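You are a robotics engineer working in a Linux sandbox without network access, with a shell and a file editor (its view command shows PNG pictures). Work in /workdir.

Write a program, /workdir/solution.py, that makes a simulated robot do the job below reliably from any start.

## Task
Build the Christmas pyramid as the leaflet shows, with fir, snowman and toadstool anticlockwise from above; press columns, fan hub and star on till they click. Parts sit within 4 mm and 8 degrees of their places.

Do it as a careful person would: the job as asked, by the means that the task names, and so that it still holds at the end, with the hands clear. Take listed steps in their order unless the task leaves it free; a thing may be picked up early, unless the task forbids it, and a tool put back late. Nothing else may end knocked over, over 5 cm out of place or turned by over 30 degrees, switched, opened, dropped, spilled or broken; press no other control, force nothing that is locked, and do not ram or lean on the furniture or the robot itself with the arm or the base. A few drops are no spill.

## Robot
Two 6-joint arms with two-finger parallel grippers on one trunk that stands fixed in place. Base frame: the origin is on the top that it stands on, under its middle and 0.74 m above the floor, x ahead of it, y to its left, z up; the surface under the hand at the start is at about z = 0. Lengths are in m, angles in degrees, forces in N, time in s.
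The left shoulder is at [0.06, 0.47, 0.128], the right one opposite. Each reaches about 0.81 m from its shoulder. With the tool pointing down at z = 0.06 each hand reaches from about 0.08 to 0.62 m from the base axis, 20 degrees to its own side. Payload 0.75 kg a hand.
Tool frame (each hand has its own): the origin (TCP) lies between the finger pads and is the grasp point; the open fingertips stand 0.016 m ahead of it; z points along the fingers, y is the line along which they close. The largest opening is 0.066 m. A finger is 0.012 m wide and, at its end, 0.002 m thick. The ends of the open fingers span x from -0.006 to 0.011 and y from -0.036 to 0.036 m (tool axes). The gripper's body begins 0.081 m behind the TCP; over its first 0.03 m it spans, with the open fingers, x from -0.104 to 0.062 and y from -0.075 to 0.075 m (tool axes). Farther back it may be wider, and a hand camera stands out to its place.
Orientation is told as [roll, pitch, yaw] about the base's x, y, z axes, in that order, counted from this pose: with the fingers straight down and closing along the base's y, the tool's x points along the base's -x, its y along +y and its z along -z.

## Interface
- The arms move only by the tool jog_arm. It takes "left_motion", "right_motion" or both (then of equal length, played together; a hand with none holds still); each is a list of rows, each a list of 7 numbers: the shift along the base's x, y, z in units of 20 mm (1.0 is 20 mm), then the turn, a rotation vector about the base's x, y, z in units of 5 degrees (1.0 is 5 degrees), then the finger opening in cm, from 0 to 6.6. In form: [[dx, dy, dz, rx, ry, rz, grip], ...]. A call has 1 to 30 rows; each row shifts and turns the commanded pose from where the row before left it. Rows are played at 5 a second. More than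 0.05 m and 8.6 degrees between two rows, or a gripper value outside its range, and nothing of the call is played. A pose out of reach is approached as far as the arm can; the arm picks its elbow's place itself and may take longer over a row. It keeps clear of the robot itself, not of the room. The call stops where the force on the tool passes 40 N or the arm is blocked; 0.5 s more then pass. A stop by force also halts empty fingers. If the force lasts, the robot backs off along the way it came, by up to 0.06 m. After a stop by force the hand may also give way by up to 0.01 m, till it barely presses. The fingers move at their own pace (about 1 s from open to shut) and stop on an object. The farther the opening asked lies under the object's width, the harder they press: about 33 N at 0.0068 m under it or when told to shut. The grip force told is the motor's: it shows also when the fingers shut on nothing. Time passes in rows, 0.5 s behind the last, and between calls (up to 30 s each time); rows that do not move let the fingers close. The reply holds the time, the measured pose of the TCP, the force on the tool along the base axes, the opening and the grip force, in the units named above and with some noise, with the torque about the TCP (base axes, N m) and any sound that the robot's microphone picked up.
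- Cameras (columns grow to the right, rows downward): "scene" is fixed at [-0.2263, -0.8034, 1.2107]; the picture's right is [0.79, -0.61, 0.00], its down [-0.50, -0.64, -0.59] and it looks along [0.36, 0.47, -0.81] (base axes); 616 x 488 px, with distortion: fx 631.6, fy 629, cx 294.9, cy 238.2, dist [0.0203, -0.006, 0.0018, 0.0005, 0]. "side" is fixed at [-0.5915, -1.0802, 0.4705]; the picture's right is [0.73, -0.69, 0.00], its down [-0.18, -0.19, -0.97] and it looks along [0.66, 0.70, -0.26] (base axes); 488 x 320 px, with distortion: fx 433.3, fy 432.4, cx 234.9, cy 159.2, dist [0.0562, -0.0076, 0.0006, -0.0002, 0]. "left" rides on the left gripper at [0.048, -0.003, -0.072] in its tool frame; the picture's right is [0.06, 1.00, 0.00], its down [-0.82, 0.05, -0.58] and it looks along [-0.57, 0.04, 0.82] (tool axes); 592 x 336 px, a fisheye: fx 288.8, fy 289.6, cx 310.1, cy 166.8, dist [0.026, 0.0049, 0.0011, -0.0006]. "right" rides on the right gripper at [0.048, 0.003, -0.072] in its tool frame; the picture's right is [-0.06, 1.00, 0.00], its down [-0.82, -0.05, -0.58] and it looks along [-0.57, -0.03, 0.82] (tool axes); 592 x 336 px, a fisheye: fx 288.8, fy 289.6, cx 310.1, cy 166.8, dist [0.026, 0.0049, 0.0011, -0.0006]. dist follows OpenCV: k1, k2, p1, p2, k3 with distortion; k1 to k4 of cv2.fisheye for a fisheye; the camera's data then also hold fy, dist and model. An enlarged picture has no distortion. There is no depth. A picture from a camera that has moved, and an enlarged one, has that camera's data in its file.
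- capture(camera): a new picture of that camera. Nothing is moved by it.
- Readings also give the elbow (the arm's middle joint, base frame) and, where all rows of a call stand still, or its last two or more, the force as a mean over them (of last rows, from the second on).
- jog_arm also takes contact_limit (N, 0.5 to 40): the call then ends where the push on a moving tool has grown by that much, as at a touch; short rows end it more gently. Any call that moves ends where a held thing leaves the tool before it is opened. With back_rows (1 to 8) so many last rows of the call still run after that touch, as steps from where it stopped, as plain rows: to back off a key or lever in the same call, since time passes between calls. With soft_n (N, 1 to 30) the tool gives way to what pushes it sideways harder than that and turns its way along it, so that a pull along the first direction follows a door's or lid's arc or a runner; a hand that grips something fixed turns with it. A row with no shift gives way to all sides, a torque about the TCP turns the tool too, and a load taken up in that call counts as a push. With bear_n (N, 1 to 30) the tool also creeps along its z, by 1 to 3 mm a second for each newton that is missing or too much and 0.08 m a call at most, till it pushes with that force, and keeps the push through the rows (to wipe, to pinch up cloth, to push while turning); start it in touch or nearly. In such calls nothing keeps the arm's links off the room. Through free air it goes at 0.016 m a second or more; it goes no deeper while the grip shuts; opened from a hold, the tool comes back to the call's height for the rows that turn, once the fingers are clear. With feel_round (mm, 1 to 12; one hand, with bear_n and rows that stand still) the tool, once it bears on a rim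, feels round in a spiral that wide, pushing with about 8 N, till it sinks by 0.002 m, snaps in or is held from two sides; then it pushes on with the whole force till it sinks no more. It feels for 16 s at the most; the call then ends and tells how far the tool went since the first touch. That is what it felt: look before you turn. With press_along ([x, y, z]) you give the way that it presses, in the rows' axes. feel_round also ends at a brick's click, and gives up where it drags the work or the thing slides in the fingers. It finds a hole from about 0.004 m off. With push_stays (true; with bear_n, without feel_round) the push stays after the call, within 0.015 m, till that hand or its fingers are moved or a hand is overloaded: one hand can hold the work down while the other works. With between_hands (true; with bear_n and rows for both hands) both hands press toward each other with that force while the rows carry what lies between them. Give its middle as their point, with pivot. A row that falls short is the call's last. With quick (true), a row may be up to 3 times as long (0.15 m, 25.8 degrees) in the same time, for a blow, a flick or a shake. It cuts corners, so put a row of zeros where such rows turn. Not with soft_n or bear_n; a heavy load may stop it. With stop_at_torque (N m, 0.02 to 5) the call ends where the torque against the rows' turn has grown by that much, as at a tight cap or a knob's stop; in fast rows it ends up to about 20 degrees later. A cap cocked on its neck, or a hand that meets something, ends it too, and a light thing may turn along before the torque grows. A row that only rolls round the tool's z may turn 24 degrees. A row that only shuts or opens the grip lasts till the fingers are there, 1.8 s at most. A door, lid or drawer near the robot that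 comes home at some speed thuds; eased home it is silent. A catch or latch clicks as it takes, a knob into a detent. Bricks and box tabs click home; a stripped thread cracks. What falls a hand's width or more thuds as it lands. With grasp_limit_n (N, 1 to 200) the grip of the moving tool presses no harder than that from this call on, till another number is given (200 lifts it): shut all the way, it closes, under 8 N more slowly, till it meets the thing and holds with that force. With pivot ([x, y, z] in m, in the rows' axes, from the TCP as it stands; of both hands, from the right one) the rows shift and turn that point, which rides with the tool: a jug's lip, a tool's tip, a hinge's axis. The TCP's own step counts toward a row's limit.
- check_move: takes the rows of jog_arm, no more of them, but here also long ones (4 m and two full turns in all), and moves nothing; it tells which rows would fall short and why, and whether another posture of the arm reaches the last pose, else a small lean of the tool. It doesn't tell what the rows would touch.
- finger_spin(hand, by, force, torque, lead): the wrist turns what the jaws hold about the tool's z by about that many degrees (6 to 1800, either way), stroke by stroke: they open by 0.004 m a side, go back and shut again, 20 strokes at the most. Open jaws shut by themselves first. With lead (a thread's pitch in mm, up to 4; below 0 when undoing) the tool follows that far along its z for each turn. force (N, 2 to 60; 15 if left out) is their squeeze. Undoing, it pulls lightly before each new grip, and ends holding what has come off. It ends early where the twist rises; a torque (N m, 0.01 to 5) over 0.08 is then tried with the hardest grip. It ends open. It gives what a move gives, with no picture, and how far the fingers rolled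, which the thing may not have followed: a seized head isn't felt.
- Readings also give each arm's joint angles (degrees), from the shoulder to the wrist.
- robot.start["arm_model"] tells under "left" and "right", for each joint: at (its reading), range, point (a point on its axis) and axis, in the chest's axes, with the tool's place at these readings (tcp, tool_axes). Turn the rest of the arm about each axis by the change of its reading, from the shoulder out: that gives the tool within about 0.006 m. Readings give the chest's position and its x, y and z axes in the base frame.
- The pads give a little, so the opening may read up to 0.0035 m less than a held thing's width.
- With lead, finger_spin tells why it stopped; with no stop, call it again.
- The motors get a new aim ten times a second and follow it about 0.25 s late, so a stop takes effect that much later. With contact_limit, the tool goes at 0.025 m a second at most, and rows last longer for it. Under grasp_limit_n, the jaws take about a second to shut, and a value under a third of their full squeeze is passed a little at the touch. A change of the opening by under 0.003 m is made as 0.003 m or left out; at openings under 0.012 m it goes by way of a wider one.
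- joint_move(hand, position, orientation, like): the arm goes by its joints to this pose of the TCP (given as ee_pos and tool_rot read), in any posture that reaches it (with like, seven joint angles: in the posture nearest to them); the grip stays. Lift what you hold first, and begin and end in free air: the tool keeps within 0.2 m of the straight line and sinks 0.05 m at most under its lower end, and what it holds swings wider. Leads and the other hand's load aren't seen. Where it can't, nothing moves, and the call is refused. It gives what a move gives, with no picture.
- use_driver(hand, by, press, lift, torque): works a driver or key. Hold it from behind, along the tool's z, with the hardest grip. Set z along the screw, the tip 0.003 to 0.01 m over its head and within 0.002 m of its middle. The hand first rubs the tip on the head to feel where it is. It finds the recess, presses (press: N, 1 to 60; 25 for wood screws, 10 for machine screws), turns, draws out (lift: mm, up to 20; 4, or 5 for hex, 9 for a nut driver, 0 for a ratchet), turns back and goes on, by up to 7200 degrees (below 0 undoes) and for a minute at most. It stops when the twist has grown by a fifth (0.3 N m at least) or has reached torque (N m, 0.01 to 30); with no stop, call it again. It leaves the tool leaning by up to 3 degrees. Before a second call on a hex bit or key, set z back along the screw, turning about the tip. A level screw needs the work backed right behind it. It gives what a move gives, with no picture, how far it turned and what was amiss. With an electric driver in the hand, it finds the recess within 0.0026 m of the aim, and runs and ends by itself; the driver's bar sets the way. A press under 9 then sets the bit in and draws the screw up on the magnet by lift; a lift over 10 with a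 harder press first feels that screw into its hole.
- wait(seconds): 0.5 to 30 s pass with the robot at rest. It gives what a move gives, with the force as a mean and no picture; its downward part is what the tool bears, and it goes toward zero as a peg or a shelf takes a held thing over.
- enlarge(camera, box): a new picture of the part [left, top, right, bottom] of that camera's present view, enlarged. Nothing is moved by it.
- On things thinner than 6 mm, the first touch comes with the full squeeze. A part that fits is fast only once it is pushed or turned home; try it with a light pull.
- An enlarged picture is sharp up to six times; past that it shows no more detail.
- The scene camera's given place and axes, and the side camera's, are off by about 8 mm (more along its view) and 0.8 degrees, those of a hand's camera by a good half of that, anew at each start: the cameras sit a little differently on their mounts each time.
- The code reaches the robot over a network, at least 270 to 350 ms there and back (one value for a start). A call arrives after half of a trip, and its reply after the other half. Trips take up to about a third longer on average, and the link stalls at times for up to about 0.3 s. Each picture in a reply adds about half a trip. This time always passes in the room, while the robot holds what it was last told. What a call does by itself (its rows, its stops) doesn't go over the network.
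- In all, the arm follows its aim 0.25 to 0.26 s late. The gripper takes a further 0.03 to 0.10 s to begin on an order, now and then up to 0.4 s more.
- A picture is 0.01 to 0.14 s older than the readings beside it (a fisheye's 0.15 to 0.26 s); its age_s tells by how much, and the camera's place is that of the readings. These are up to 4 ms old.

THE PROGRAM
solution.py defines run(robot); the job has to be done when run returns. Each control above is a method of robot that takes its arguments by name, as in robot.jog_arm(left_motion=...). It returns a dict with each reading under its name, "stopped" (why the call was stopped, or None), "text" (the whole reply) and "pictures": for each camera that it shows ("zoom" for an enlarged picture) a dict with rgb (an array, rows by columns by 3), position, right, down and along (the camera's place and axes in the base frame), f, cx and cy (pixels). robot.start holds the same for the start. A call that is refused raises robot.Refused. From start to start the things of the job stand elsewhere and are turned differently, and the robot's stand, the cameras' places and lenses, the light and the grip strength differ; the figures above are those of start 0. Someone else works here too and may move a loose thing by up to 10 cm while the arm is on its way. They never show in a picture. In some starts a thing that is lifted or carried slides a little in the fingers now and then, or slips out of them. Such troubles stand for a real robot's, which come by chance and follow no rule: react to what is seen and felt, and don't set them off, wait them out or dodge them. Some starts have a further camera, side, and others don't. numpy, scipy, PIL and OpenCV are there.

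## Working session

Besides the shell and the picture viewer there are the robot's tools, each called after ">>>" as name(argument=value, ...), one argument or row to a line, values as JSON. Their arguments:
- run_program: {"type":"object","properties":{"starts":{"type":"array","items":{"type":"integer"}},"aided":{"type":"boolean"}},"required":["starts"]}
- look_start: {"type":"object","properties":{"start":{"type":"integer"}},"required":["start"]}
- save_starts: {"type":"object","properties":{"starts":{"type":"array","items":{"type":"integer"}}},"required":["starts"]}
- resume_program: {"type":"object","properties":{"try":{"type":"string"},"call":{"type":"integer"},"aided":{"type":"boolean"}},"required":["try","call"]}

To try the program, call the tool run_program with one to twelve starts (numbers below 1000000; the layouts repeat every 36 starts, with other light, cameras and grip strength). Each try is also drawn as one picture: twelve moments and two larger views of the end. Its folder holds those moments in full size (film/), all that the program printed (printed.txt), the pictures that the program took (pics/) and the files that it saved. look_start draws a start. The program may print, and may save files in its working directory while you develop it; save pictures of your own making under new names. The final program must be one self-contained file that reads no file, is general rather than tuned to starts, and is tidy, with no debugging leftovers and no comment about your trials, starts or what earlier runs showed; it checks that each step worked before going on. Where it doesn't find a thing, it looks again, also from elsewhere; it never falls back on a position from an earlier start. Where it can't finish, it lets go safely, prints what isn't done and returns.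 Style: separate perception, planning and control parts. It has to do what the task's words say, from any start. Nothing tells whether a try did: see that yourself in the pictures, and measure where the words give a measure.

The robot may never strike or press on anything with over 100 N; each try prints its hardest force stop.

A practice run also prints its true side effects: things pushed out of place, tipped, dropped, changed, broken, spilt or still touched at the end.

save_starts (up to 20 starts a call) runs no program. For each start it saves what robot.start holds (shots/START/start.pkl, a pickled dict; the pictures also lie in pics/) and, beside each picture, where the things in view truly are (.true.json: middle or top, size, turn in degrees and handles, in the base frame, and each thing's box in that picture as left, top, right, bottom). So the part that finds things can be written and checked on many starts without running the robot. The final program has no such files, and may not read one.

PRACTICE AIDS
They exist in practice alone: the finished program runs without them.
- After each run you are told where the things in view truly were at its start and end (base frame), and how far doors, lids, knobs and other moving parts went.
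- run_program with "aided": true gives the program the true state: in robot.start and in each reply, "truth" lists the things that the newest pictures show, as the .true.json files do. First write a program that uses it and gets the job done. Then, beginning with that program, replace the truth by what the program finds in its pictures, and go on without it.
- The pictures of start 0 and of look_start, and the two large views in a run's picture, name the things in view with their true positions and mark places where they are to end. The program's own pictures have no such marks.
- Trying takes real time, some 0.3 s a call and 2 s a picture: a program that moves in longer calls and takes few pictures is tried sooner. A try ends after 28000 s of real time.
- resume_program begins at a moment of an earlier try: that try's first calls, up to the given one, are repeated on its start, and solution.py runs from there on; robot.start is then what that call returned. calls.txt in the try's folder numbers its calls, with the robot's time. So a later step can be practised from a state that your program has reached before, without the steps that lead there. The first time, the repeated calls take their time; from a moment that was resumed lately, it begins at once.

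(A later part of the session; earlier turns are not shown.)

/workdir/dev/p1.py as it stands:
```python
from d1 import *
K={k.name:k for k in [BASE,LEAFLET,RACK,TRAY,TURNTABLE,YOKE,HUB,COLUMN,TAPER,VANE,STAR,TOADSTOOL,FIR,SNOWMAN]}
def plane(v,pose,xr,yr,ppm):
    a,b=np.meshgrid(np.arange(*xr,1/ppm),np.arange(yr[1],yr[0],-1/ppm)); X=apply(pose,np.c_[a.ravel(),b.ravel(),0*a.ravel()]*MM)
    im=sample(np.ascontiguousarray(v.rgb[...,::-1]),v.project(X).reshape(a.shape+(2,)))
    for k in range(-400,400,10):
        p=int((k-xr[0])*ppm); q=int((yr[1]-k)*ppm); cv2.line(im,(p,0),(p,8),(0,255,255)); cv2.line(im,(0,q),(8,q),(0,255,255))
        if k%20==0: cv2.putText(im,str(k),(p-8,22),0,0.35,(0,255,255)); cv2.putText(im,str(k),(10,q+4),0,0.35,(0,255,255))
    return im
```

```bash
cd /workdir; cat src/75_bench.py src/55_space.py
```

```text
# ----------------------------------------------------------------------------
# Control: both arms at the table, and looking with them
# ----------------------------------------------------------------------------

UNSURVEYED_FLOOR, DOUBTFUL_FLOOR = 0.28, 0.125
SURVEY_SLANT = 27 * DEG


class Bench:
    """The two arms, of which one works at a time, and what is known to stand on the table."""

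    def __init__(self, robot):
        self.arms = [Arm(robot, side) for side in ("left", "right")]
        self.stand = stand_balls([arm.chain for arm in self.arms])
        self.things, self.floor, self.working = [], UNSURVEYED_FLOOR, None

    @property
    def base(self):
        return self.things[0]

    @property
    def rotor(self):
        return next((part for part in self.base.fitted if part.kind is TURNTABLE), None)

    def loose(self, kind):
        return [thing for thing in self.things if thing.kind is kind and thing not in self.base.family]

    def other(self, arm):
        return self.arms[arm is self.arms[0]]

    def parked(self, arm):
        return arm.chain.solve(frame(rot(EY * -10 * DEG) @ TOOL_DOWN, arm.chain.shoulder + [0.25, 0, 0.18]))

    def space(self, arm, without=(), focus=()):
        other = self.other(arm)
        fixed = np.vstack([self.stand, arm_balls(other.chain, other.joints if arm is self.working or not self.working
                                                 else self.parked(other))])
        return Space(arm, [thing for thing in self.things if thing not in without], fixed, self.floor, focus)

    def park(self, arm):
        if not arm.move(self.space(arm), self.parked(arm)):
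            raise Setback(f"the {arm.side} arm finds no way back")

    def take_turn(self, arm):
        """Get the other arm out of this one's way."""
        if self.working not in (arm, None):
            self.park(self.working)
        self.working = arm

    def view(self, arm, target, size, distances, dislike, raised=12 * DEG, subject=None):
        """Take a picture of the target from the least disliked place that is free and shows it."""
        self.take_turn(arm)
        space, hand, mount = self.space(arm), arm.hand if arm.load else Hand(WIDEST), arm.calibration.mount
        postures, sights = viewpoints(arm.chain, mount, target, distances, raised)
        points = apply(subject.pose, subject.kind.coarse[::5]) if subject else target[None]
        costs = travel(arm.joints, postures) + dislike(postures, sights)
        choices = []
        for index in np.argsort(costs):
            if len(choices) >= 12 and costs[index] > min(choices)[0] or len(choices) >= 60:
                break
            if space.clearance(hand, postures[index]) > 0.022:
                eye = (arm.chain.forward(postures[index]) @ mount)[:3, 3]
                choices.append((costs[index] + 60 * (1 - share_in_sight(space, eye, points, [subject])), index))
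        for _, index in sorted(choices)[:6]:
            if arm.move(space, postures[index]):
                if not arm.load and arm.opening < WIDEST:
                    arm.set_fingers(WIDEST)
                view = arm.shoot(target, size)
                view.riders += [(arm.load.kind.meshes, view.tool @ arm.load.pose)] if arm.load else []
                return view
        return None

    def look_at(self, thing, earlier=()):
        """A slanting picture of a thing, from another side than the earlier ones."""
        def dislike(_, sights):
            cost = 50 * np.abs(np.arccos(-unit(sights)[:, 2]) - 48 * DEG)
            for view in earlier:
                cost += 80 * np.maximum(unit(sights) @ unit(thing.middle - view.eye) - 0.6, 0)
            return cost

        for arm in (self.working, self.other(self.working)):
            view = self.view(arm, thing.middle, 0.26, (0.2, 0.24, 0.29), dislike, subject=thing)
            if view is not None:
                return view
        raise Setback(f"there is no view of the {thing.kind.name}")

    def correct(self, holder, pose):
        """Shift the pyramid, and turn it or its rotor, so that one of its members comes to this pose."""
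        turning = self.base if holder is self.base else self.rotor
        turning.move_to(turning.pose @ upright((0, 0, 0), heading(inverse(holder.pose) @ pose)))
        self.base.move_to(shifted(self.base.pose, (pose - holder.pose)[:3, 3]))

    def confirm(self, holder, view, *bodies):
        """Correct the pyramid's pose by a picture, most finely at one holder; False if it is not there."""
        def scenery(left_out):
            others = [thing for thing in self.things if thing not in left_out]
            return bodies_near(others, BASE, self.base.pose) + list(bodies)

        base = self.base
        self.correct(base, shifted(base.pose, -EZ * base.pose[2, 3]))
        if holder is not base:
            self.correct(holder, spin_to_match(view, holder, scenery(holder.family)))
        fit = fit_body([view], base.assembly, base.pose, spread(3 * MM, 0.05, 1, 0.7 * MM), scenery(base.family), 6 * MM)
        trace(f"whole q{fit.quality:.2f} n{fit.count} {fit.count and twist_between(base.pose, fit.pose) / TW}", 1)  # dev
        if fit.quality < 0.38:
            trace("whole failed", 0, view, BASE, base.pose)  # dev
            return fit.count < 40
        self.correct(base, fit.pose)
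        prior = spread(1 * MM, 0.05, 1 if holder is base else 3, 0.5 * MM)
        fit = fit_body([view], holder.kind.meshes, holder.pose, prior, scenery([holder]))
        trace(f"confirm {holder.kind.name} q{fit.quality:.2f} n{fit.count} {fit.count and twist_between(holder.pose, fit.pose) / TW}", 1, view, holder.kind, fit.pose if fit.count else holder.pose)  # dev
        if fit.quality > 0.4 and fit.count > 30:
            self.correct(holder, fit.pose)
        return True

    def survey(self, arm, slant):
        """Wide pictures from above of this arm's half of the table."""
        def dislike(_, sights):
            return 60 * np.abs(np.arccos(-unit(sights)[:, 2]) - slant) + 80 * np.linalg.norm(sights, axis=1)

        side = np.sign(arm.chain.shoulder[1])
        spots = [(0.2, 0.5), (0.5, 0.48), (0.5, 0.26), (0.42, 0.05), (0.14, 0.08), (0.14, 0.3), (0.32, 0.3)]
        views = [self.view(arm, np.array([x, side * y, 0]), 1.0, (0.39, 0.43, 0.48), dislike, 10 * DEG) for x, y in spots]
        return [view for view in views if view]

    def survey_anew(self, slant):
        """Survey the whole table from well above it, and find the base again."""
        self.floor = DOUBTFUL_FLOOR
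        views = [view for arm in (self.working, self.other(self.working)) for view in self.survey(arm, slant)]
        keepviews(views)  # dev
        base = self.base
        fit = settle(views, BASE, base.pose, base.family[1:])
        found = [] if fit.quality > 0.65 else find(views, BASE, self.things[1:2], within=on_bench)
        best = max(found + [fit], key=lambda each: each.quality)
        trace(f"base anew q{fit.quality:.2f} {best.quality:.2f} {best.quality and twist_between(base.pose, best.pose) / TW}", 0)  # dev
        if best.quality > 0.4:
            turn = wrap(heading(best.pose) - heading(base.pose), 120 * DEG)
            base.move_to(upright(best.pose[:3, 3], heading(base.pose) + turn))
        return views

    def list_loose(self, views, known=()):
        """Find all that is not fitted, held or known otherwise; True if nothing of the kit is missing."""
        def missing():
            there = self.things + [arm.load for arm in self.arms if arm.load]
            return {kind: count - sum(thing.kind is kind for thing in there) for kind, count in KIT.items()}

        former = [thing for thing in self.things[2:] if thing not in self.base.family + list(known)]
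        self.things = self.things[:2] + self.base.family[1:] + list(known)
        self.things += find_loose(views, missing(), self.things, former)
        self.floor = 0.0
        trace(f"stock {[(t.kind.name, round(float(t.quality), 2)) for t in self.things[2:] if t not in self.base.family]} missing {[k.name for k, n in missing().items() if n > 0]}", 0)  # dev
        return max(missing().values()) <= 0

    def calibrate(self, arm, count, distances):
        """Look at the base from telling postures, and correct the arm by what they show."""
        calibration = arm.calibration

        def dullness(postures, sights):
            gains = np.array([calibration.gain(joints - calibration.offsets) for joints in postures])
            return 14 * (gains.max() - gains) + 200 * np.maximum(0.62 + unit(sights)[:, 2], 0)

        misses = np.full(1, np.inf)
        for _ in range(count + 4):
            if len(calibration.sightings) >= count and misses.max() < 4:
                return
            guess = calibration.target
            view = self.view(arm, guess[:3, 3] + EZ * 0.02, 0.25 + 0.1 / (1 + len(calibration.sightings)), distances,
                             dullness, 10 * DEG)
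            if view is None:
                break
            doubt = np.sqrt(np.trace(calibration.doubt(view.read_joints)[:3, :3]))
            start, _ = slide_to_match(view, BASE.meshes, guess, min(0.06, 4 * MM + 3 * doubt))
            fit = fit_body([view], BASE.meshes, start, spread(0.03, 8), reach=min(12 * MM, 3 * MM + doubt))
            fit = fit_body([view], BASE.meshes, fit.pose, spread(0.03, 8)) if fit.count else fit
            if fit.quality > 0.5:
                misses = calibration.add(view.read_joints, view.pose, fit)
        if len(calibration.sightings) < count or misses.max() > 8:
            raise Setback(f"the {arm.side} arm could not be calibrated")

    def get_ready(self):
        """Survey the table, calibrate both arms on the base, and return the survey's views."""
        self.things, self.floor = [], UNSURVEYED_FLOOR
        for arm in self.arms:
            arm.calibration = Calibration(arm.chain, arm.calibration.told_mount)
            arm.take_over()
            self.park(arm)
        views = []
        for arm in self.arms:
            own = self.survey(arm, SURVEY_SLANT)
            arm.tint = table_tint([view.rgb for view in own])
            for view in own:
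                view.set_tint(arm.tint)
            views += own
        bases = [base for view in views for base in find([view], BASE, [], within=on_bench, prior=spread(0.03, 5, 20))]
        if not bases:
            raise Setback("the base was not found")
        base = max(bases, key=lambda base: base.quality + sum(
            other.quality for other in bases if abs(wrap(heading(other.pose) - heading(base.pose), 120 * DEG)) < 12 * DEG))
        for arm in self.arms[::-1]:
            arm.calibration.restart(base.pose)
            self.calibrate(arm, 3, (0.36, 0.42))
        self.align(views)
        self.things, self.floor = [find_leaflet(views)], 0.15
        for arm in self.arms:
            self.calibrate(arm, 8, (0.24, 0.28, 0.32))
        self.align(views)
        self.things, self.floor = [Thing(BASE, self.arms[1].calibration.target), find_leaflet(views)], 0.0
        keepviews(views)  # dev
        return views

    def align(self, views):
        reconcile(*(arm.calibration for arm in self.arms))
        for view in views:
            self.arms[view.side == "right"].locate(view)


# ----------------------------------------------------------------------------
# Planning: keeping clear
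# ----------------------------------------------------------------------------

def balls(points, radius):
    points = np.reshape(points, (-1, 3))
    return np.c_[points, np.broadcast_to(radius, len(points))]


def beads(start, end, radius):
    """A rod as a string of balls."""
    return balls(np.linspace(start, end, 2 + int(norm(np.subtract(end, start)) / radius * 1.5)), radius)


def stand_balls(chains):
    """The robot's mast and the feet of its arms."""
    parts = [beads((0, 0, 0.03), (0, 0, 0.1), 0.047), beads((0, 0, 0.1), (-0.2, 0, 0.53), 0.042),
             balls([polar(0.035, k * 45 * DEG, 0.02) for k in range(8)], 0.022)]
    for chain in chains:
        foot = chain.shoulder * [1, 1, 0]
        parts += [balls([foot + polar(0.1, k * 7.5 * DEG) for k in range(48)], 0.012),
                  balls([foot + polar(0.05, k * 20 * DEG, z) for k in range(18) for z in (0.03, 0.058)], 0.022),
                  balls(chain.shoulder - EZ * 0.012, 0.07)]
    return np.vstack(parts)


def arm_balls(chain, joints):
    """A whole arm as an obstacle for the other."""
    _, points, tool = chain.links(joints)
    return np.vstack([beads(points[1], points[2], 0.045), beads(points[2], points[3], 0.04),
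                      beads(points[3], tool[:3, 3], 0.045),
                      beads(*apply(tool, [(0, -0.06, -0.08), (0, 0.06, -0.08)]), 0.03),
                      beads(*apply(tool, [(-0.085, 0, -0.115), (0.045, 0, -0.09)]), 0.04)])


def planes_of(corners):
    """Outward planes of a six-sided piece given by two rings of four corners."""
    a, b, c = corners[[[0, 4, 0, 1, 2, 3], [1, 5, 1, 2, 3, 0], [2, 6, 5, 6, 7, 4]],]
    normals = unit(np.cross(b - a, c - a))
    normals *= np.sign(np.sum(normals * (a - corners.mean(0)), 1))[:, None]
    return np.c_[normals, -np.sum(normals * a, 1)]


class Hand:
    """The gripper at one opening, and the box round what it holds, in the tool's frame."""

    def __init__(self, gap, load=None):
        pieces = [(piece + EY * gap / 2) * [1, side, 1] for piece in FINGER for side in (1, -1)] + PALM
        slack = [0, 0, 2, 2, 3, 3] + [4] * len(PALM)
        if load is not None:
            pieces, slack = pieces + [apply(load.pose, load.kind.box)], slack + [0]
        self.corners = np.vstack(pieces)
        self.slack = np.array(slack, np.float32) * MM
        self.planes = np.stack([planes_of(piece) for piece in pieces], 1).reshape(-1, 4).astype(np.float32)

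    def distances(self, points):
        heights = self.planes[:, :3] @ points.T.astype(np.float32) + self.planes[:, 3:]
        return (heights.reshape(6, len(self.slack), -1).max(0) - self.slack[:, None]).min(0)


class Space:
    """What one arm has to keep clear of: balls on the skin of things, and a floor."""

    HORIZON = 0.05
    WAYS_OUT = unit([EZ] + [polar(1, k * 45 * DEG, rise) for k in range(8) for rise in (0.2, 1.2)])

    def __init__(self, arm, things, fixed, floor=0.0, focus=()):
        self.arm, self.chain, self.floor, self.things = arm, arm.chain, floor, list(things)
        parts = [fixed]
        for thing in things:
            coarse = apply(thing.pose, thing.kind.coarse)
            if any(norm(point - thing.middle) < thing.kind.radius + 0.06 for point in focus):
                fine = apply(thing.pose, thing.kind.fine)
                parts.append(balls(fine[cdist(fine, focus).min(1) < 0.06], 0.0))
                coarse = coarse[cdist(coarse, focus).min(1) > 0.055]
            parts.append(balls(coarse, 2 * MM))
        self.balls = np.vstack(parts).astype(np.float32)
        self.low, self.high = self.balls[:, :3] - self.balls[:, 3:], self.balls[:, :3] + self.balls[:, 3:]
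        self.tall = self.balls[self.high[:, 2] > 0.13]

    def clearance(self, hand, joints):
        """Least distance of hand and forearm from anything."""
        _, points, tool = self.chain.links(joints)
        corners = apply(tool, hand.corners)
        low, high = corners.min(0), corners.max(0)
        near = np.all((self.high > low - self.HORIZON) & (self.low < high + self.HORIZON), 1)
        near = np.vstack([self.balls[near], beads(points[1], points[2], 0.07)])
        to_hand = hand.distances((near[:, :3] - tool[:3, 3]) @ tool[:3, :3]) - near[:, 3]
        forearm = beads(points[2], points[3], 0.04)
        to_arm = cdist(forearm[:, :3], self.tall[:, :3]).min(0) - self.tall[:, 3] - 0.04
        to_floor = (corners[:, 2].reshape(-1, 8).min(1) - hand.slack).min() - self.floor
        to_foot = self.to_foot(self.arm.aim(joints)) if self.to_foot(tool) < 2 * self.HORIZON else np.inf
        return float(min(self.HORIZON, to_floor, to_hand.min(), to_arm.min(), to_foot))

    def to_foot(self, command):
        """How far a commanded pose is from the zone round the arm's foot that the robot keeps its fingers out of."""
        fingers = apply(command, [(0, 0.03, -0.017), (0, -0.03, -0.017)])
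        return np.linalg.norm(fingers - self.chain.shoulder + EZ * 0.093, axis=1).min() - 0.139

    def sweep(self, hand, start, end):
        """How far the fastest corner of the hand travels."""
        track = [apply(self.chain.forward(joints), hand.corners) for joints in np.linspace(start, end, 5)]
        return np.linalg.norm(np.diff(track, axis=0), axis=2).max(1).sum()

    def passable(self, hand, start, end, margin):
        """Whether a straight way keeps the margin, which may shrink toward an end that is tighter."""
        length = self.sweep(hand, start, end) + 1e-6
        first, last = (self.clearance(hand, joints) - 1.5 * MM for joints in (start, end))
        gone = 0.0
        while gone < length:
            need = min(margin, min(first, 0.7 * first) + 0.12 * gone, min(last, 0.7 * last) + 0.12 * (length - gone))
            spare = self.clearance(hand, start + (end - start) * gone / length) - need
            if spare < 0:
                return False
            gone += spare + max(0.5 * need, 3 * MM)
        return True

    def escape(self, hand, joints, margin):
        """Postures that lead step by step from a tight place into the open."""
        way = [joints]
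        for _ in range(6):
            room = self.clearance(hand, way[-1])
            if room > 1.2 * margin:
                break
            tool = self.chain.forward(way[-1])
            steps = self.chain.solve(np.array([shifted(tool, 0.022 * direction) for direction in self.WAYS_OUT]))
            gains = [(self.clearance(hand, step) + 4 * MM * direction[2], number)
                     for number, (step, direction) in enumerate(zip(steps, self.WAYS_OUT)) if self.chain.leeway(step) > 0]
            free = (steps[number] for _, number in sorted(gains, reverse=True) if all(
                self.clearance(hand, between) > min(room, 6 * MM) - 1.5 * MM
                for between in np.linspace(way[-1], steps[number], 5)[1:]))
            step = next(free, None)
            if step is None:
                break
            way.append(step)
        return way

    def exits(self, hand, joints, margin):
        """Postures in the open that can be reached straight from this one."""
        tool = self.chain.forward(joints)
        shifts = [up * EZ - back * tool[:3, 2] for up, back in ((0.05, 0), (0.03, 0.05), (0.11, 0), (0.08, 0.1))]
        others = [self.chain.solve(shifted(tool, shift)) for shift in shifts]
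        others += [joints - np.eye(6)[1] * lift * DEG for lift in (12, 26)]
        return [joints] + [other for other in others if self.chain.leeway(other) > 0
                           and self.clearance(hand, other) > margin and self.passable(hand, joints, other, margin)]

    def open_route(self, hand, start, goal, margin):
        if self.passable(hand, start, goal, margin):
            return [start, goal]
        ways, entries = [], self.exits(hand, goal, margin)
        for out in self.exits(hand, start, margin):
            for back in entries:
                ways.append([start, out, back, goal])
                for share in (0.15, 0.5, 0.85):
                    for lift in (-12, -30):
                        over = out + (back - out) * share
                        over[1:3] = np.array([lift, 70 - lift]) * DEG
                        ways.append([start, out, over, back, goal])
        ways.sort(key=lambda way: sum(travel(a, b) for a, b in zip(way, way[1:])))
        for way in ways[1:120]:
            if (all(self.clearance(hand, over) > margin for over in way[2:-2])
                    and all(self.passable(hand, a, b, margin) for a, b in zip(way[1:-2], way[2:-1]))):
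                return way
        return None

    def route(self, hand, start, goal):
        """Waypoints from start to goal in the joints, or None."""
        for margin in (0.022, 0.013, 0.007):
            if self.passable(hand, start, goal, margin):
                return [start, goal]
            out, back = self.escape(hand, start, margin), self.escape(hand, goal, margin)
            way = self.open_route(hand, out[-1], back[-1], margin)
            if way is not None:
                return out[:-1] + way + back[-2::-1]
        return None


def travel(start, end):
    """A measure of how long a move between postures takes, in rows."""
    return np.linalg.norm((end - start) / (np.array([4.5, 4.5, 6, 8, 8, 8]) * DEG), axis=-1)


# ----------------------------------------------------------------------------
# Planning: where to look from
# ----------------------------------------------------------------------------

LOOK_TURNS = np.array([rot(polar(lean * DEG, bearing * DEG)) @ rot(EZ * roll * DEG) @ TOOL_DOWN
                       for lean in (0, 14, 28, 42, 56) for bearing in range(0, 360, 30 if lean else 360)
                       for roll in range(0, 360, 30)])


def viewpoints(chain, mount, target, distances, raised):
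    """Postures that put the target that far above the middle of the picture, with their lines of sight."""
    sights = LOOK_TURNS @ mount[:3, :3] @ [0, -np.sin(raised), np.cos(raised)]
    poses = np.tile(np.eye(4), (len(distances), len(sights), 1, 1))
    poses[..., :3, :3] = LOOK_TURNS
    poses[..., :3, 3] = target - np.multiply.outer(distances, sights) - LOOK_TURNS @ mount[:3, 3]
    joints = chain.solve(poses)
    good = (chain.leeway(joints) > 8 * DEG) & (joints[..., 2] > 35 * DEG)
    return joints[good], np.multiply.outer(distances, sights)[good]


def share_in_sight(space, eye, points, ignore=()):
    """The share of these points that no other thing hides from the eye."""
    rays, ranges = unit(points - eye), np.linalg.norm(points - eye, axis=1)
    clear = np.ones(len(points), bool)
    for thing in space.things:
        towards = thing.middle - eye
        if thing not in ignore and np.any(towards @ towards - (rays @ towards) ** 2 < thing.kind.radius ** 2):
            for mesh in thing.kind.meshes:
                hit, distance, _ = mesh.cast(apply(inverse(thing.pose), eye), rays @ thing.pose[:3, :3])
                clear[hit[distance < ranges[hit] - 2 * MM]] = False
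    return clear.mean()
```

```bash
cd /workdir; cat src/30_shapes.py dev/harness.py dev/v.py
```

```text
def surface_points(meshes, spacing):
    """Points on the skin of a body, about that far apart."""
    found = []
    for mesh in meshes:
        corners = mesh.verts[mesh.faces]
        longest = np.linalg.norm(corners - np.roll(corners, 1, 1), axis=2).max(1)
        steps = np.ceil(longest / spacing).astype(int)
        for count in np.unique(steps):
            shares = [(i, j, count - i - j) for i in range(count + 1) for j in range(count + 1 - i)]
            found.append((np.array(shares) / count @ corners[steps == count]).reshape(-1, 3))
    points = np.vstack(found)
    points = points[np.argsort(-np.linalg.norm(points - points.mean(0), axis=1))]
    cells = np.floor(points / spacing + 0.5).astype(int) @ [1, 1000, 1000000]
    return points[np.unique(cells, return_index=True)[1]]


class Kind:
    """A sort of thing: its shape, its symmetry about z (0 for round) and its telling paint."""

    def __init__(self, name, meshes, folds, paint, usual_down=-EZ):
        self.name, self.meshes, self.folds, self.paint = name, meshes, folds, paint
        self.verts = np.vstack([mesh.verts for mesh in meshes])
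        low, high = self.verts.min(0), self.verts.max(0)
        self.box = np.vstack([oblong(low[0], high[0], low[1], high[1], z) for z in (low[2], high[2])])
        self.middle = (low + high) / 2
        self.radius = np.linalg.norm(self.verts - self.middle, axis=1).max()
        self.usual_down = unit(usual_down)

    @cached_property
    def fine(self):
        return surface_points(self.meshes, max(2 * MM, self.radius / 30))

    @cached_property
    def coarse(self):
        return surface_points(self.meshes, max(8 * MM, self.radius / 14))

    @cached_property
    def rests(self):
        """The poses in which it lies still on the plane z = 0, the usual one first."""
        corners = np.vstack([mesh.verts[mesh.faces] for mesh in self.meshes])
        centre = np.average(corners.sum(1) / 4, 0, np.linalg.det(corners))
        hull = ConvexHull(self.verts - centre)
        downs = []
        for plane in hull.equations[np.argsort(hull.equations[:, :3] @ -self.usual_down)]:
            down = plane[:3]
            tipped = unit(down + [turn_between(EZ, down) @ polar(0.14, k * 30 * DEG) for k in range(12)])
            apart = [min(angle_between(rot(EZ * turn) @ down, other) for turn in self.turns) for other in downs]
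            if (hull.points @ tipped.T).max(0).min() > -plane[3] - 0.05 * MM and min(apart, default=9) > 25 * DEG:
                downs.append(down)
        return [frame(turn_between(down, -EZ), EZ * (self.verts @ down).max()) for down in downs]

    @property
    def turns(self):
        """The turns about its z that leave it as it was."""
        return np.linspace(0, 2 * np.pi, self.folds or 24, endpoint=False)


def thirds(radius, z=0.0, first=0.0):
    return [polar(radius, first + k * 120 * DEG, z) for k in range(3)]


def peg(radius, bottom, top, paint, at=(0, 0, 0)):
    return lathe([(0, bottom), (radius, bottom), (radius, top - 1), (radius - 0.9, top), (0, top)], paint, at, 14)


def ring(inner, outer, height, paint, at=(0, 0, 0)):
    return lathe([(inner, 0), (outer, 0), (outer, height), (inner, height)], paint, at, closed=True)


def base_meshes():
    top = 24.3
    cup = [(0, top), (16.9, top), (16.9, 27.2), (10.1, 27.2), (10.1, 40), (7.04, 40), (7.04, 24.5), (0, 24.5)]
    return ([lathe([(0, 0), (100, 0), (105, 7), (105, 14.7), (100.26, top), (0, top)], BROWN, sides=60),
             lathe([(0, top), (12.9, top), (12.9, 28.1), (0, 28.1)], GOLD), peg(2.5, 28.1, 45, STEEL)]
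            + [peg(3.9, top, 36.8, WOOD, at) for at in thirds(68.5)]
            + [lathe(cup, [GOLD] * 5 + [HOLLOW] * 2, at) for at in thirds(83.41, first=60 * DEG)])


def turntable_meshes():
    spindle = [(0, 7.2), (8.87, 7.2), (8.87, 23.3), (6.47, 28.6), (6.47, 92.9), (3.87, 97.3),
               (3, 97.3), (3, 133.5), (1.7, 135), (0, 135)]
    return ([lathe([(0, 0), (51.66, 0), (51.66, 6.5), (51.17, 7.2), (0, 7.2)], [RED] * 3 + [WHITE], sides=48),
             lathe(spindle, [WOOD] * 6 + [STEEL] * 3, sides=18)]
            + [peg(2.9, 7.2, 17.3, WOOD, at) for at in thirds(34)])


def yoke_meshes():
    return ([ring(3.83, 14.27, 10.7, GREEN)] + [ring(4.45, 11.58, 10.7, GREEN, at) for at in thirds(68.6)]
            + [block(10, 60.6, -6.6, 6.6, 0.3, 10.3, GREEN, upright((0, 0, 0), k * 120 * DEG)) for k in range(3)])


def hub_meshes():
    sockets = [upright((0, 0, 0), k * 60 * DEG) for k in range(6)]
    return ([lathe([(0, 0), (28.65, 0), (28.65, 19.86), (27.71, 21), (0, 21)], RED, sides=36), peg(3.5, 21, 30.8, WOOD)]
            + [block(12.91, 25.68, -5.2, 5.2, 20, 21.02, HOLLOW, socket) for socket in sockets])


def vane_meshes():
    half = [(25.9, 9.95), (71, 22.05), (76.7, 21.2), (81, 18.2), (87.7, 7.7)]
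    blade = half + [(89.3, 0)] + [(x, -y) for x, y in half[::-1]]
    return [block(-5, 31.5, -4.9, 4.9, 0, 12, WOOD), block(-5, 5, -4, 4, -16, 0, WOOD),
            loft([[(x, y, z) for x, y in blade] for z in (-1.25, 1.25)], WOOD, frame(rot(EX * 30 * DEG), (0, 0, 6)))]


def star_meshes():
    collar = [(0, 12), (3.73, 12), (3.73, 1), (4.73, 0), (8.95, 0), (8.95, 13.15), (5.1, 17.7), (3.5, 29), (0, 29)]
    angles, radii = np.arange(10) * 36 * DEG, np.tile([18.88, 8.78], 5)
    rims = [np.c_[radii * np.sin(angles), np.full(10, y), 33.73 + radii * np.cos(angles)] for y in (-2.28, 2.28)]
    return [lathe(collar, [HOLLOW] * 2 + [GOLD] * 6), Mesh([(0, -5, 33.73)] + rims + [(0, 5, 33.73)], GOLD)]


def rack_meshes():
    return [block(-79, 79, -54, 54, 0, 18.5, PALE)]


def tray_meshes():
    return [block(-32, 32, -99.5, 99.5, 0, 30, PALE)] + [
        block(x - 5.7, x + 5.7, y - 4.6, y + 4.6, 29.8, 30.02, HOLLOW) for x in (-19.5, 19.5) for y in (-69.7, 0, 69.7)]


def leaflet_meshes():
    outline = [(0, 0), (142, 266), (146, 264), (200, 0)]
    return [loft([[(x, y, z) for x, z in outline] for y in (-210, 210)], WHITE)]


BASE = Kind("base", base_meshes(), 3, BROWN)
TURNTABLE = Kind("turntable", turntable_meshes(), 3, WHITE)
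FIR = Kind("fir", [lathe([(0, 0), (8.83, 0), (8.83, 12.85), (13.87, 12.85), (6.27, 26.76), (10.88, 26.76),
                          (4.38, 39.65), (7.88, 39.65), (1, 54.5), (0, 54.5)], [HOLLOW] * 2 + [GREEN] * 7)], 0, GREEN)
SNOWMAN = Kind("snowman", [lathe([(0, 0), (10.2, 0), (13.44, 11.06), (11.63, 19.5), (8.92, 24.84), (8.9, 26.77),
                                  (9.36, 31.66), (7.2, 39.25), (10.86, 39.25), (10.86, 40.7), (6.9, 40.7),
                                  (6.9, 51.64), (0, 51.64)], [WHITE] * 4 + [RED] + [WHITE] * 2 + [BLACK] * 5)], 0, WHITE)
TOADSTOOL = Kind("toadstool", [lathe([(0, 0), (9, 0), (9, 24.8), (13.91, 24.8), (14, 28.4), (10.52, 36.8), (3.3, 41),
                                      (0, 41)], [WHITE] * 2 + [RED] * 5)], 0, RED)
COLUMN = Kind("column", [lathe([(0, 0), (10.87, 0), (10.87, 15.9), (6.9, 20.25), (9.23, 24.86), (6.9, 29.76),
                                (9.04, 47.6), (6.94, 78), (9.19, 82.76), (6.94, 87.73), (9.9, 91.87), (9.9, 104.8),
                                (3.9, 104.8), (3.9, 115.9), (2.2, 118), (0, 118)],
                               [WOOD] * 3 + [RED] * 2 + [WOOD] * 2 + [RED] * 2 + [WOOD] * 6, sides=20)], 0, WOOD)
TAPER = Kind("taper", [lathe([(0, 0), (6.87, 0), (6.87, 59.5), (1.95, 67.4), (0, 67.4)], RED, sides=20)], 0, RED)
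YOKE = Kind("yoke", yoke_meshes(), 3, GREEN)
HUB = Kind("hub", hub_meshes(), 6, RED)
VANE = Kind("vane", vane_meshes(), 1, WOOD, usual_down=(0.2, 0.6, -0.77))
STAR = Kind("star", star_meshes(), 2, GOLD, usual_down=(0, -1, 0.15))
RACK = Kind("rack", rack_meshes(), 2, PALE)
TRAY = Kind("tray", tray_meshes(), 2, PALE)
LEAFLET = Kind("leaflet", leaflet_meshes(), 1, WHITE)

SLOTS = {COLUMN: [upright(np.array([x, y, 18.5]) * MM) for x in (-55, 0, 55) for y in (-28, 28)],
         TAPER: [upright(np.array([x, y, 6.0]) * MM) for x in (-55, 0, 55) for y in (-28, 28)],
         VANE: [upright(np.array([side * 19.5, y, 30.5]) * MM, (1 - side) * 90 * DEG)
                for y in (-69.7, 0, 69.7) for side in (-1, 1)]}

HOLDERS = {COLUMN: RACK, TAPER: RACK, VANE: TRAY}
KIT = {RACK: 1, TRAY: 1, TURNTABLE: 1, YOKE: 1, HUB: 1, COLUMN: 3, TAPER: 3, VANE: 6, STAR: 1, TOADSTOOL: 1, FIR: 1,
       SNOWMAN: 1}

WIDEST = 0.066

# The gripper as six-sided pieces in the tool's frame; a finger's y counts from its inner tip.
FINGER_RINGS = [oblong(-1.2, 9, 0, 1.9, 16.3), oblong(-17, 18.6, 4, 20.5, -30), oblong(-28, 28, 5, 26, -50),
                oblong(-24, 24, 5, 26, -75)]
FINGER = [np.vstack(pair) * MM for pair in zip(FINGER_RINGS, FINGER_RINGS[1:])]
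PALM = [np.vstack([oblong(x0, x1, -y, y, z0), oblong(x0, x1, -y, y, z1)]) * MM for x0, x1, y, z0, z1 in
        [(-23, 23, 78, -104, -71), (37, 67, 14, -97, -67), (-108, 40, 28, -144, -90), (-38, 38, 38, -230, -100)]]
FINGER_MESHES = {side: [loft([ring * [1, side, 1] for ring in FINGER_RINGS], BLACK)] for side in (1, -1)}


def finger_bodies(tool, gap):
    """Both fingers as bodies that can hide things from a camera."""
    return [(meshes, tool @ frame(None, EY * side * gap / 2)) for side, meshes in FINGER_MESHES.items()]


class Thing:
    """A thing at the pose where it was last seen, and the parts that have been fitted to it."""

    def __init__(self, kind, pose, quality=1.0):
        self.kind, self.pose, self.quality, self.fitted = kind, pose, quality, []

    def move_to(self, pose):
        for part in self.fitted:
            part.move_to(pose @ inverse(self.pose) @ part.pose)
        self.pose = pose

    @property
    def family(self):
        return [self] + [member for part in self.fitted for member in part.family]

    @property
    def assembly(self):
        """The meshes of the thing and of all that is fitted to it, in its own frame."""
        return [mesh.moved(inverse(self.pose) @ member.pose) for member in self.family for mesh in member.kind.meshes]

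    @property
    def body(self):
        return self.kind.meshes, self.pose

    @property
    def middle(self):
        return apply(self.pose, self.kind.middle)


"""dev harness: records calls, guards wall clock"""
from eng import *
import eng
T0=time.time()
import signal,threading
def guard(limit):
    def boom(*a): raise KeyboardInterrupt('wall clock')
    signal.signal(signal.SIGALRM,boom); signal.alarm(int(limit))
    t=threading.Timer(limit+45,lambda: os._exit(3)); t.daemon=True; t.start()
class Rec:
    def __init__(s,robot,limit=3000):
        s.rb=robot; s.start=robot.start; s.Refused=robot.Refused; s.log=[]; s.limit=limit; s.n=0; guard(limit)
    def __getattr__(s,name):
        f=getattr(s.rb,name)
        def call(**k):
            if time.time()-T0>s.limit: raise KeyboardInterrupt('wall clock')
            r=f(**k); s.n+=1
            s.log.append((name,k,{a:b for a,b in r.items() if a not in('pictures','truth')})); s.last=r
            return r
        return call
def packview(v,**k):
    return dict(png=cv2.imencode('.png',v.rgb)[1],f=float(v.lens.focal[0]),fy=float(v.lens.focal[1]),cx=float(v.lens.centre[0]),cy=float(v.lens.centre[1]),pose=v.pose,side=v.side,gap=v.gap,read_joints=v.read_joints,tool=v.tool,**k)
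def unpackview(d,tint=(0,0,0)):
    v=View(dict(d,rgb=cv2.imdecode(d['png'],1)),d['pose'],tint); v.side=d['side']; v.gap=d['gap']; v.read_joints=d['read_joints']; v.tool=d['tool']; v.riders=finger_bodies(v.tool,v.gap); v.name=d.get('name'); return v
class Fake:
    """kinematic stand-in for offline planning"""
    class Refused(Exception): pass
    def __init__(s,start):
        s.start=start; s.r={k:v for k,v in start.items() if k!='pictures'}; s.rows=0; s.calls=0
    def put(s,h,G):
        s.r=dict(s.r); s.r[h+'_ee_pos'],s.r[h+'_tool_rot']=tool_values(G)
    def joint_move(s,hand,position,orientation,like=None): s.put(hand,tool_pose(position,orientation)); return s.r
    def jog_arm(s,**k):
        s.calls+=1
        for h in('left','right'):
            if h+'_motion' in k:
                G=tool_pose(s.r[h+'_ee_pos'],s.r[h+'_tool_rot'])
                for r in k[h+'_motion']: G=tool_pose(*tool_values(nudged(G,np.r_[np.array(r[:3])*.02,np.array(r[3:6])*5*DEG]))); s.rows+=1
                s.put(h,G); s.r[h+'_finger_gap']=r[6]/100
        return s.r
def startof(n): return pickle.load(open(f'/workdir/shots/{n}/start.pkl','rb'))
def truthof(n):
    t={}
    for f in glob.glob(f'/workdir/shots/{n}/pics/*.true.json'):
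        for x in json.load(open(f))['things']: t[(x['name'],tuple(x['centre']))]=x
    return list(t.values())
import io,traceback
class DEV: level=1; job=None; n=0; rb=None; base_calls=0; pics=True; stop=None; cps=0
def _trace(text,level=0,view=None,kind=None,pose=None,scenery=()):
    t=max(a.reply.get('time_s',0) for a in DEV.job.bench.arms) if DEV.job else 0
    tag=''
    if view is not None and DEV.pics:
        DEV.n+=1; tag=f' [{DEV.n}]'; pickle.dump((packview(view),kind.name,pose,text),open(f'v{DEV.n:03d}.pkl','wb'))
    line=f"{t:5.0f} {text}{tag}"; open('trace.txt','a').write(line+'\n')
    if level<=DEV.level: print(line,flush=True)
def _desc(l):
    q=l.arm.chain.solve(l.place); t=np.arccos(-l.grip.pose[2,2])/DEG
    return f"{l.arm.side[0]} tilt{t:.0f}{'^' if l.place[2,0]>0 else 'v'} pt{(l.grip.point*1e3).round().tolist()} c{l.cost:.1f} e{q[2]/DEG:.0f}"
def _sounds(arm): return [l for l in arm.reply['text'].split('\n') if 'ound' in l or 'click' in l or 'hear' in l] or ''
def _objs():
    o={('k',v.name):v for v in vars(eng).values() if isinstance(v,Kind)}
    for k,gs in GRIPS.items(): o.update({('g',k.name,i):g for i,g in enumerate(gs)})
    return o
def dumpjob(job,f):
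    ids={id(v):k for k,v in _objs().items()}; ids[id(job.bench.arms[0].robot)]=('robot',)
    class P(pickle.Pickler):
        def persistent_id(s,o): return ids.get(id(o))
    for a in job.bench.arms: a.reply={k:v for k,v in a.reply.items() if k not in('pictures','truth')}
    P(open(f,'wb')).dump(job)
def loadjob(f,robot):
    o=_objs(); o[('robot',)]=robot
    class U(pickle.Unpickler):
        def persistent_load(s,p): return o[tuple(p)]
    return U(open(f,'rb')).load()
def _checkpoint(job,troubled=False):
    if job.steps is None: return
    n=DEV.base_calls+DEV.rb.n; job.troubled=troubled; dumpjob(job,f'cp{n}.pkl'); _trace(f'checkpoint {n} real {time.time()-T0:.0f} cpu {time.process_time():.0f}',0)
    DEV.cps+=1
    if DEV.stop and DEV.cps>DEV.stop: raise KeyboardInterrupt('enough')
eng.trace=_trace; eng.desc=_desc; eng.sounds=_sounds; eng.checkpoint=_checkpoint; eng.TW=TW=np.r_[[MM]*3,[DEG]*3]
def devrun(robot,limit,resume=None,stop=None,level=1,patch=None,setbacks=6):
    """resume: glob of checkpoint files; the one whose arms stand as robot.start says is used"""
    np.set_printoptions(precision=1,suppress=True,linewidth=170)
    rb=Rec(robot,limit); DEV.rb=rb; DEV.stop=stop; DEV.level=level
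    try:
        if resume:
            best=None
            for f in glob.glob('/workdir/runs/'+resume):
                j=loadjob(f,rb); d=sum(norm(np.subtract(a.reading('ee_pos'),robot.start[a.side+'_ee_pos'])) for a in j.bench.arms) if 'left_ee_pos' in robot.start else 0
                if best is None or d<best[0]: best=(d,f,j)
            job=best[2]; DEV.base_calls=int(best[1].split('/cp')[1][:-4]); print('resumed',best[:2])
        else: job=Job(rb)
        DEV.job=job
        job.MOST_SETBACKS=setbacks
        if patch: patch(job)
        if getattr(job,'troubled',False): job.recover()
        job.run()
    except KeyboardInterrupt as e: print('stopped:',e)
    except Exception: print(traceback.format_exc(limit=-4)); print(rb.log[-1][2]['text'][:900] if rb.log else '')
    finally: pickle.dump(rb.log,open('log.pkl','wb')); print('calls',rb.n,'real',round(time.time()-T0),'cpu',round(time.process_time()))
def _keep(views):
    DEV.stock=getattr(DEV,'stock',0)+1; pickle.dump([packview(v) for v in views],open(f'stock{DEV.stock}.pkl','wb'))
eng.keepviews=_keep
from p1 import *
# python v.py 028 start:n start:n ... : overlays of traced views
ims=[];lab=[]
for a in sys.argv[2:]:
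    s,n=a.split(':'); d=f'/workdir/runs/{sys.argv[1]}_start{s}'
    p,k,pose,text=pickle.load(open(f'{d}/v{int(n):03d}.pkl','rb')); v=unpackview(p); ims.append(overlay(v,[(K[k].meshes,pose)])); lab.append(a+' '+text[:34])
sheet(ims,cols=min(len(ims),3 if len(ims)!=4 else 2),size=592 if len(ims)<3 else 440,labels=lab)
```

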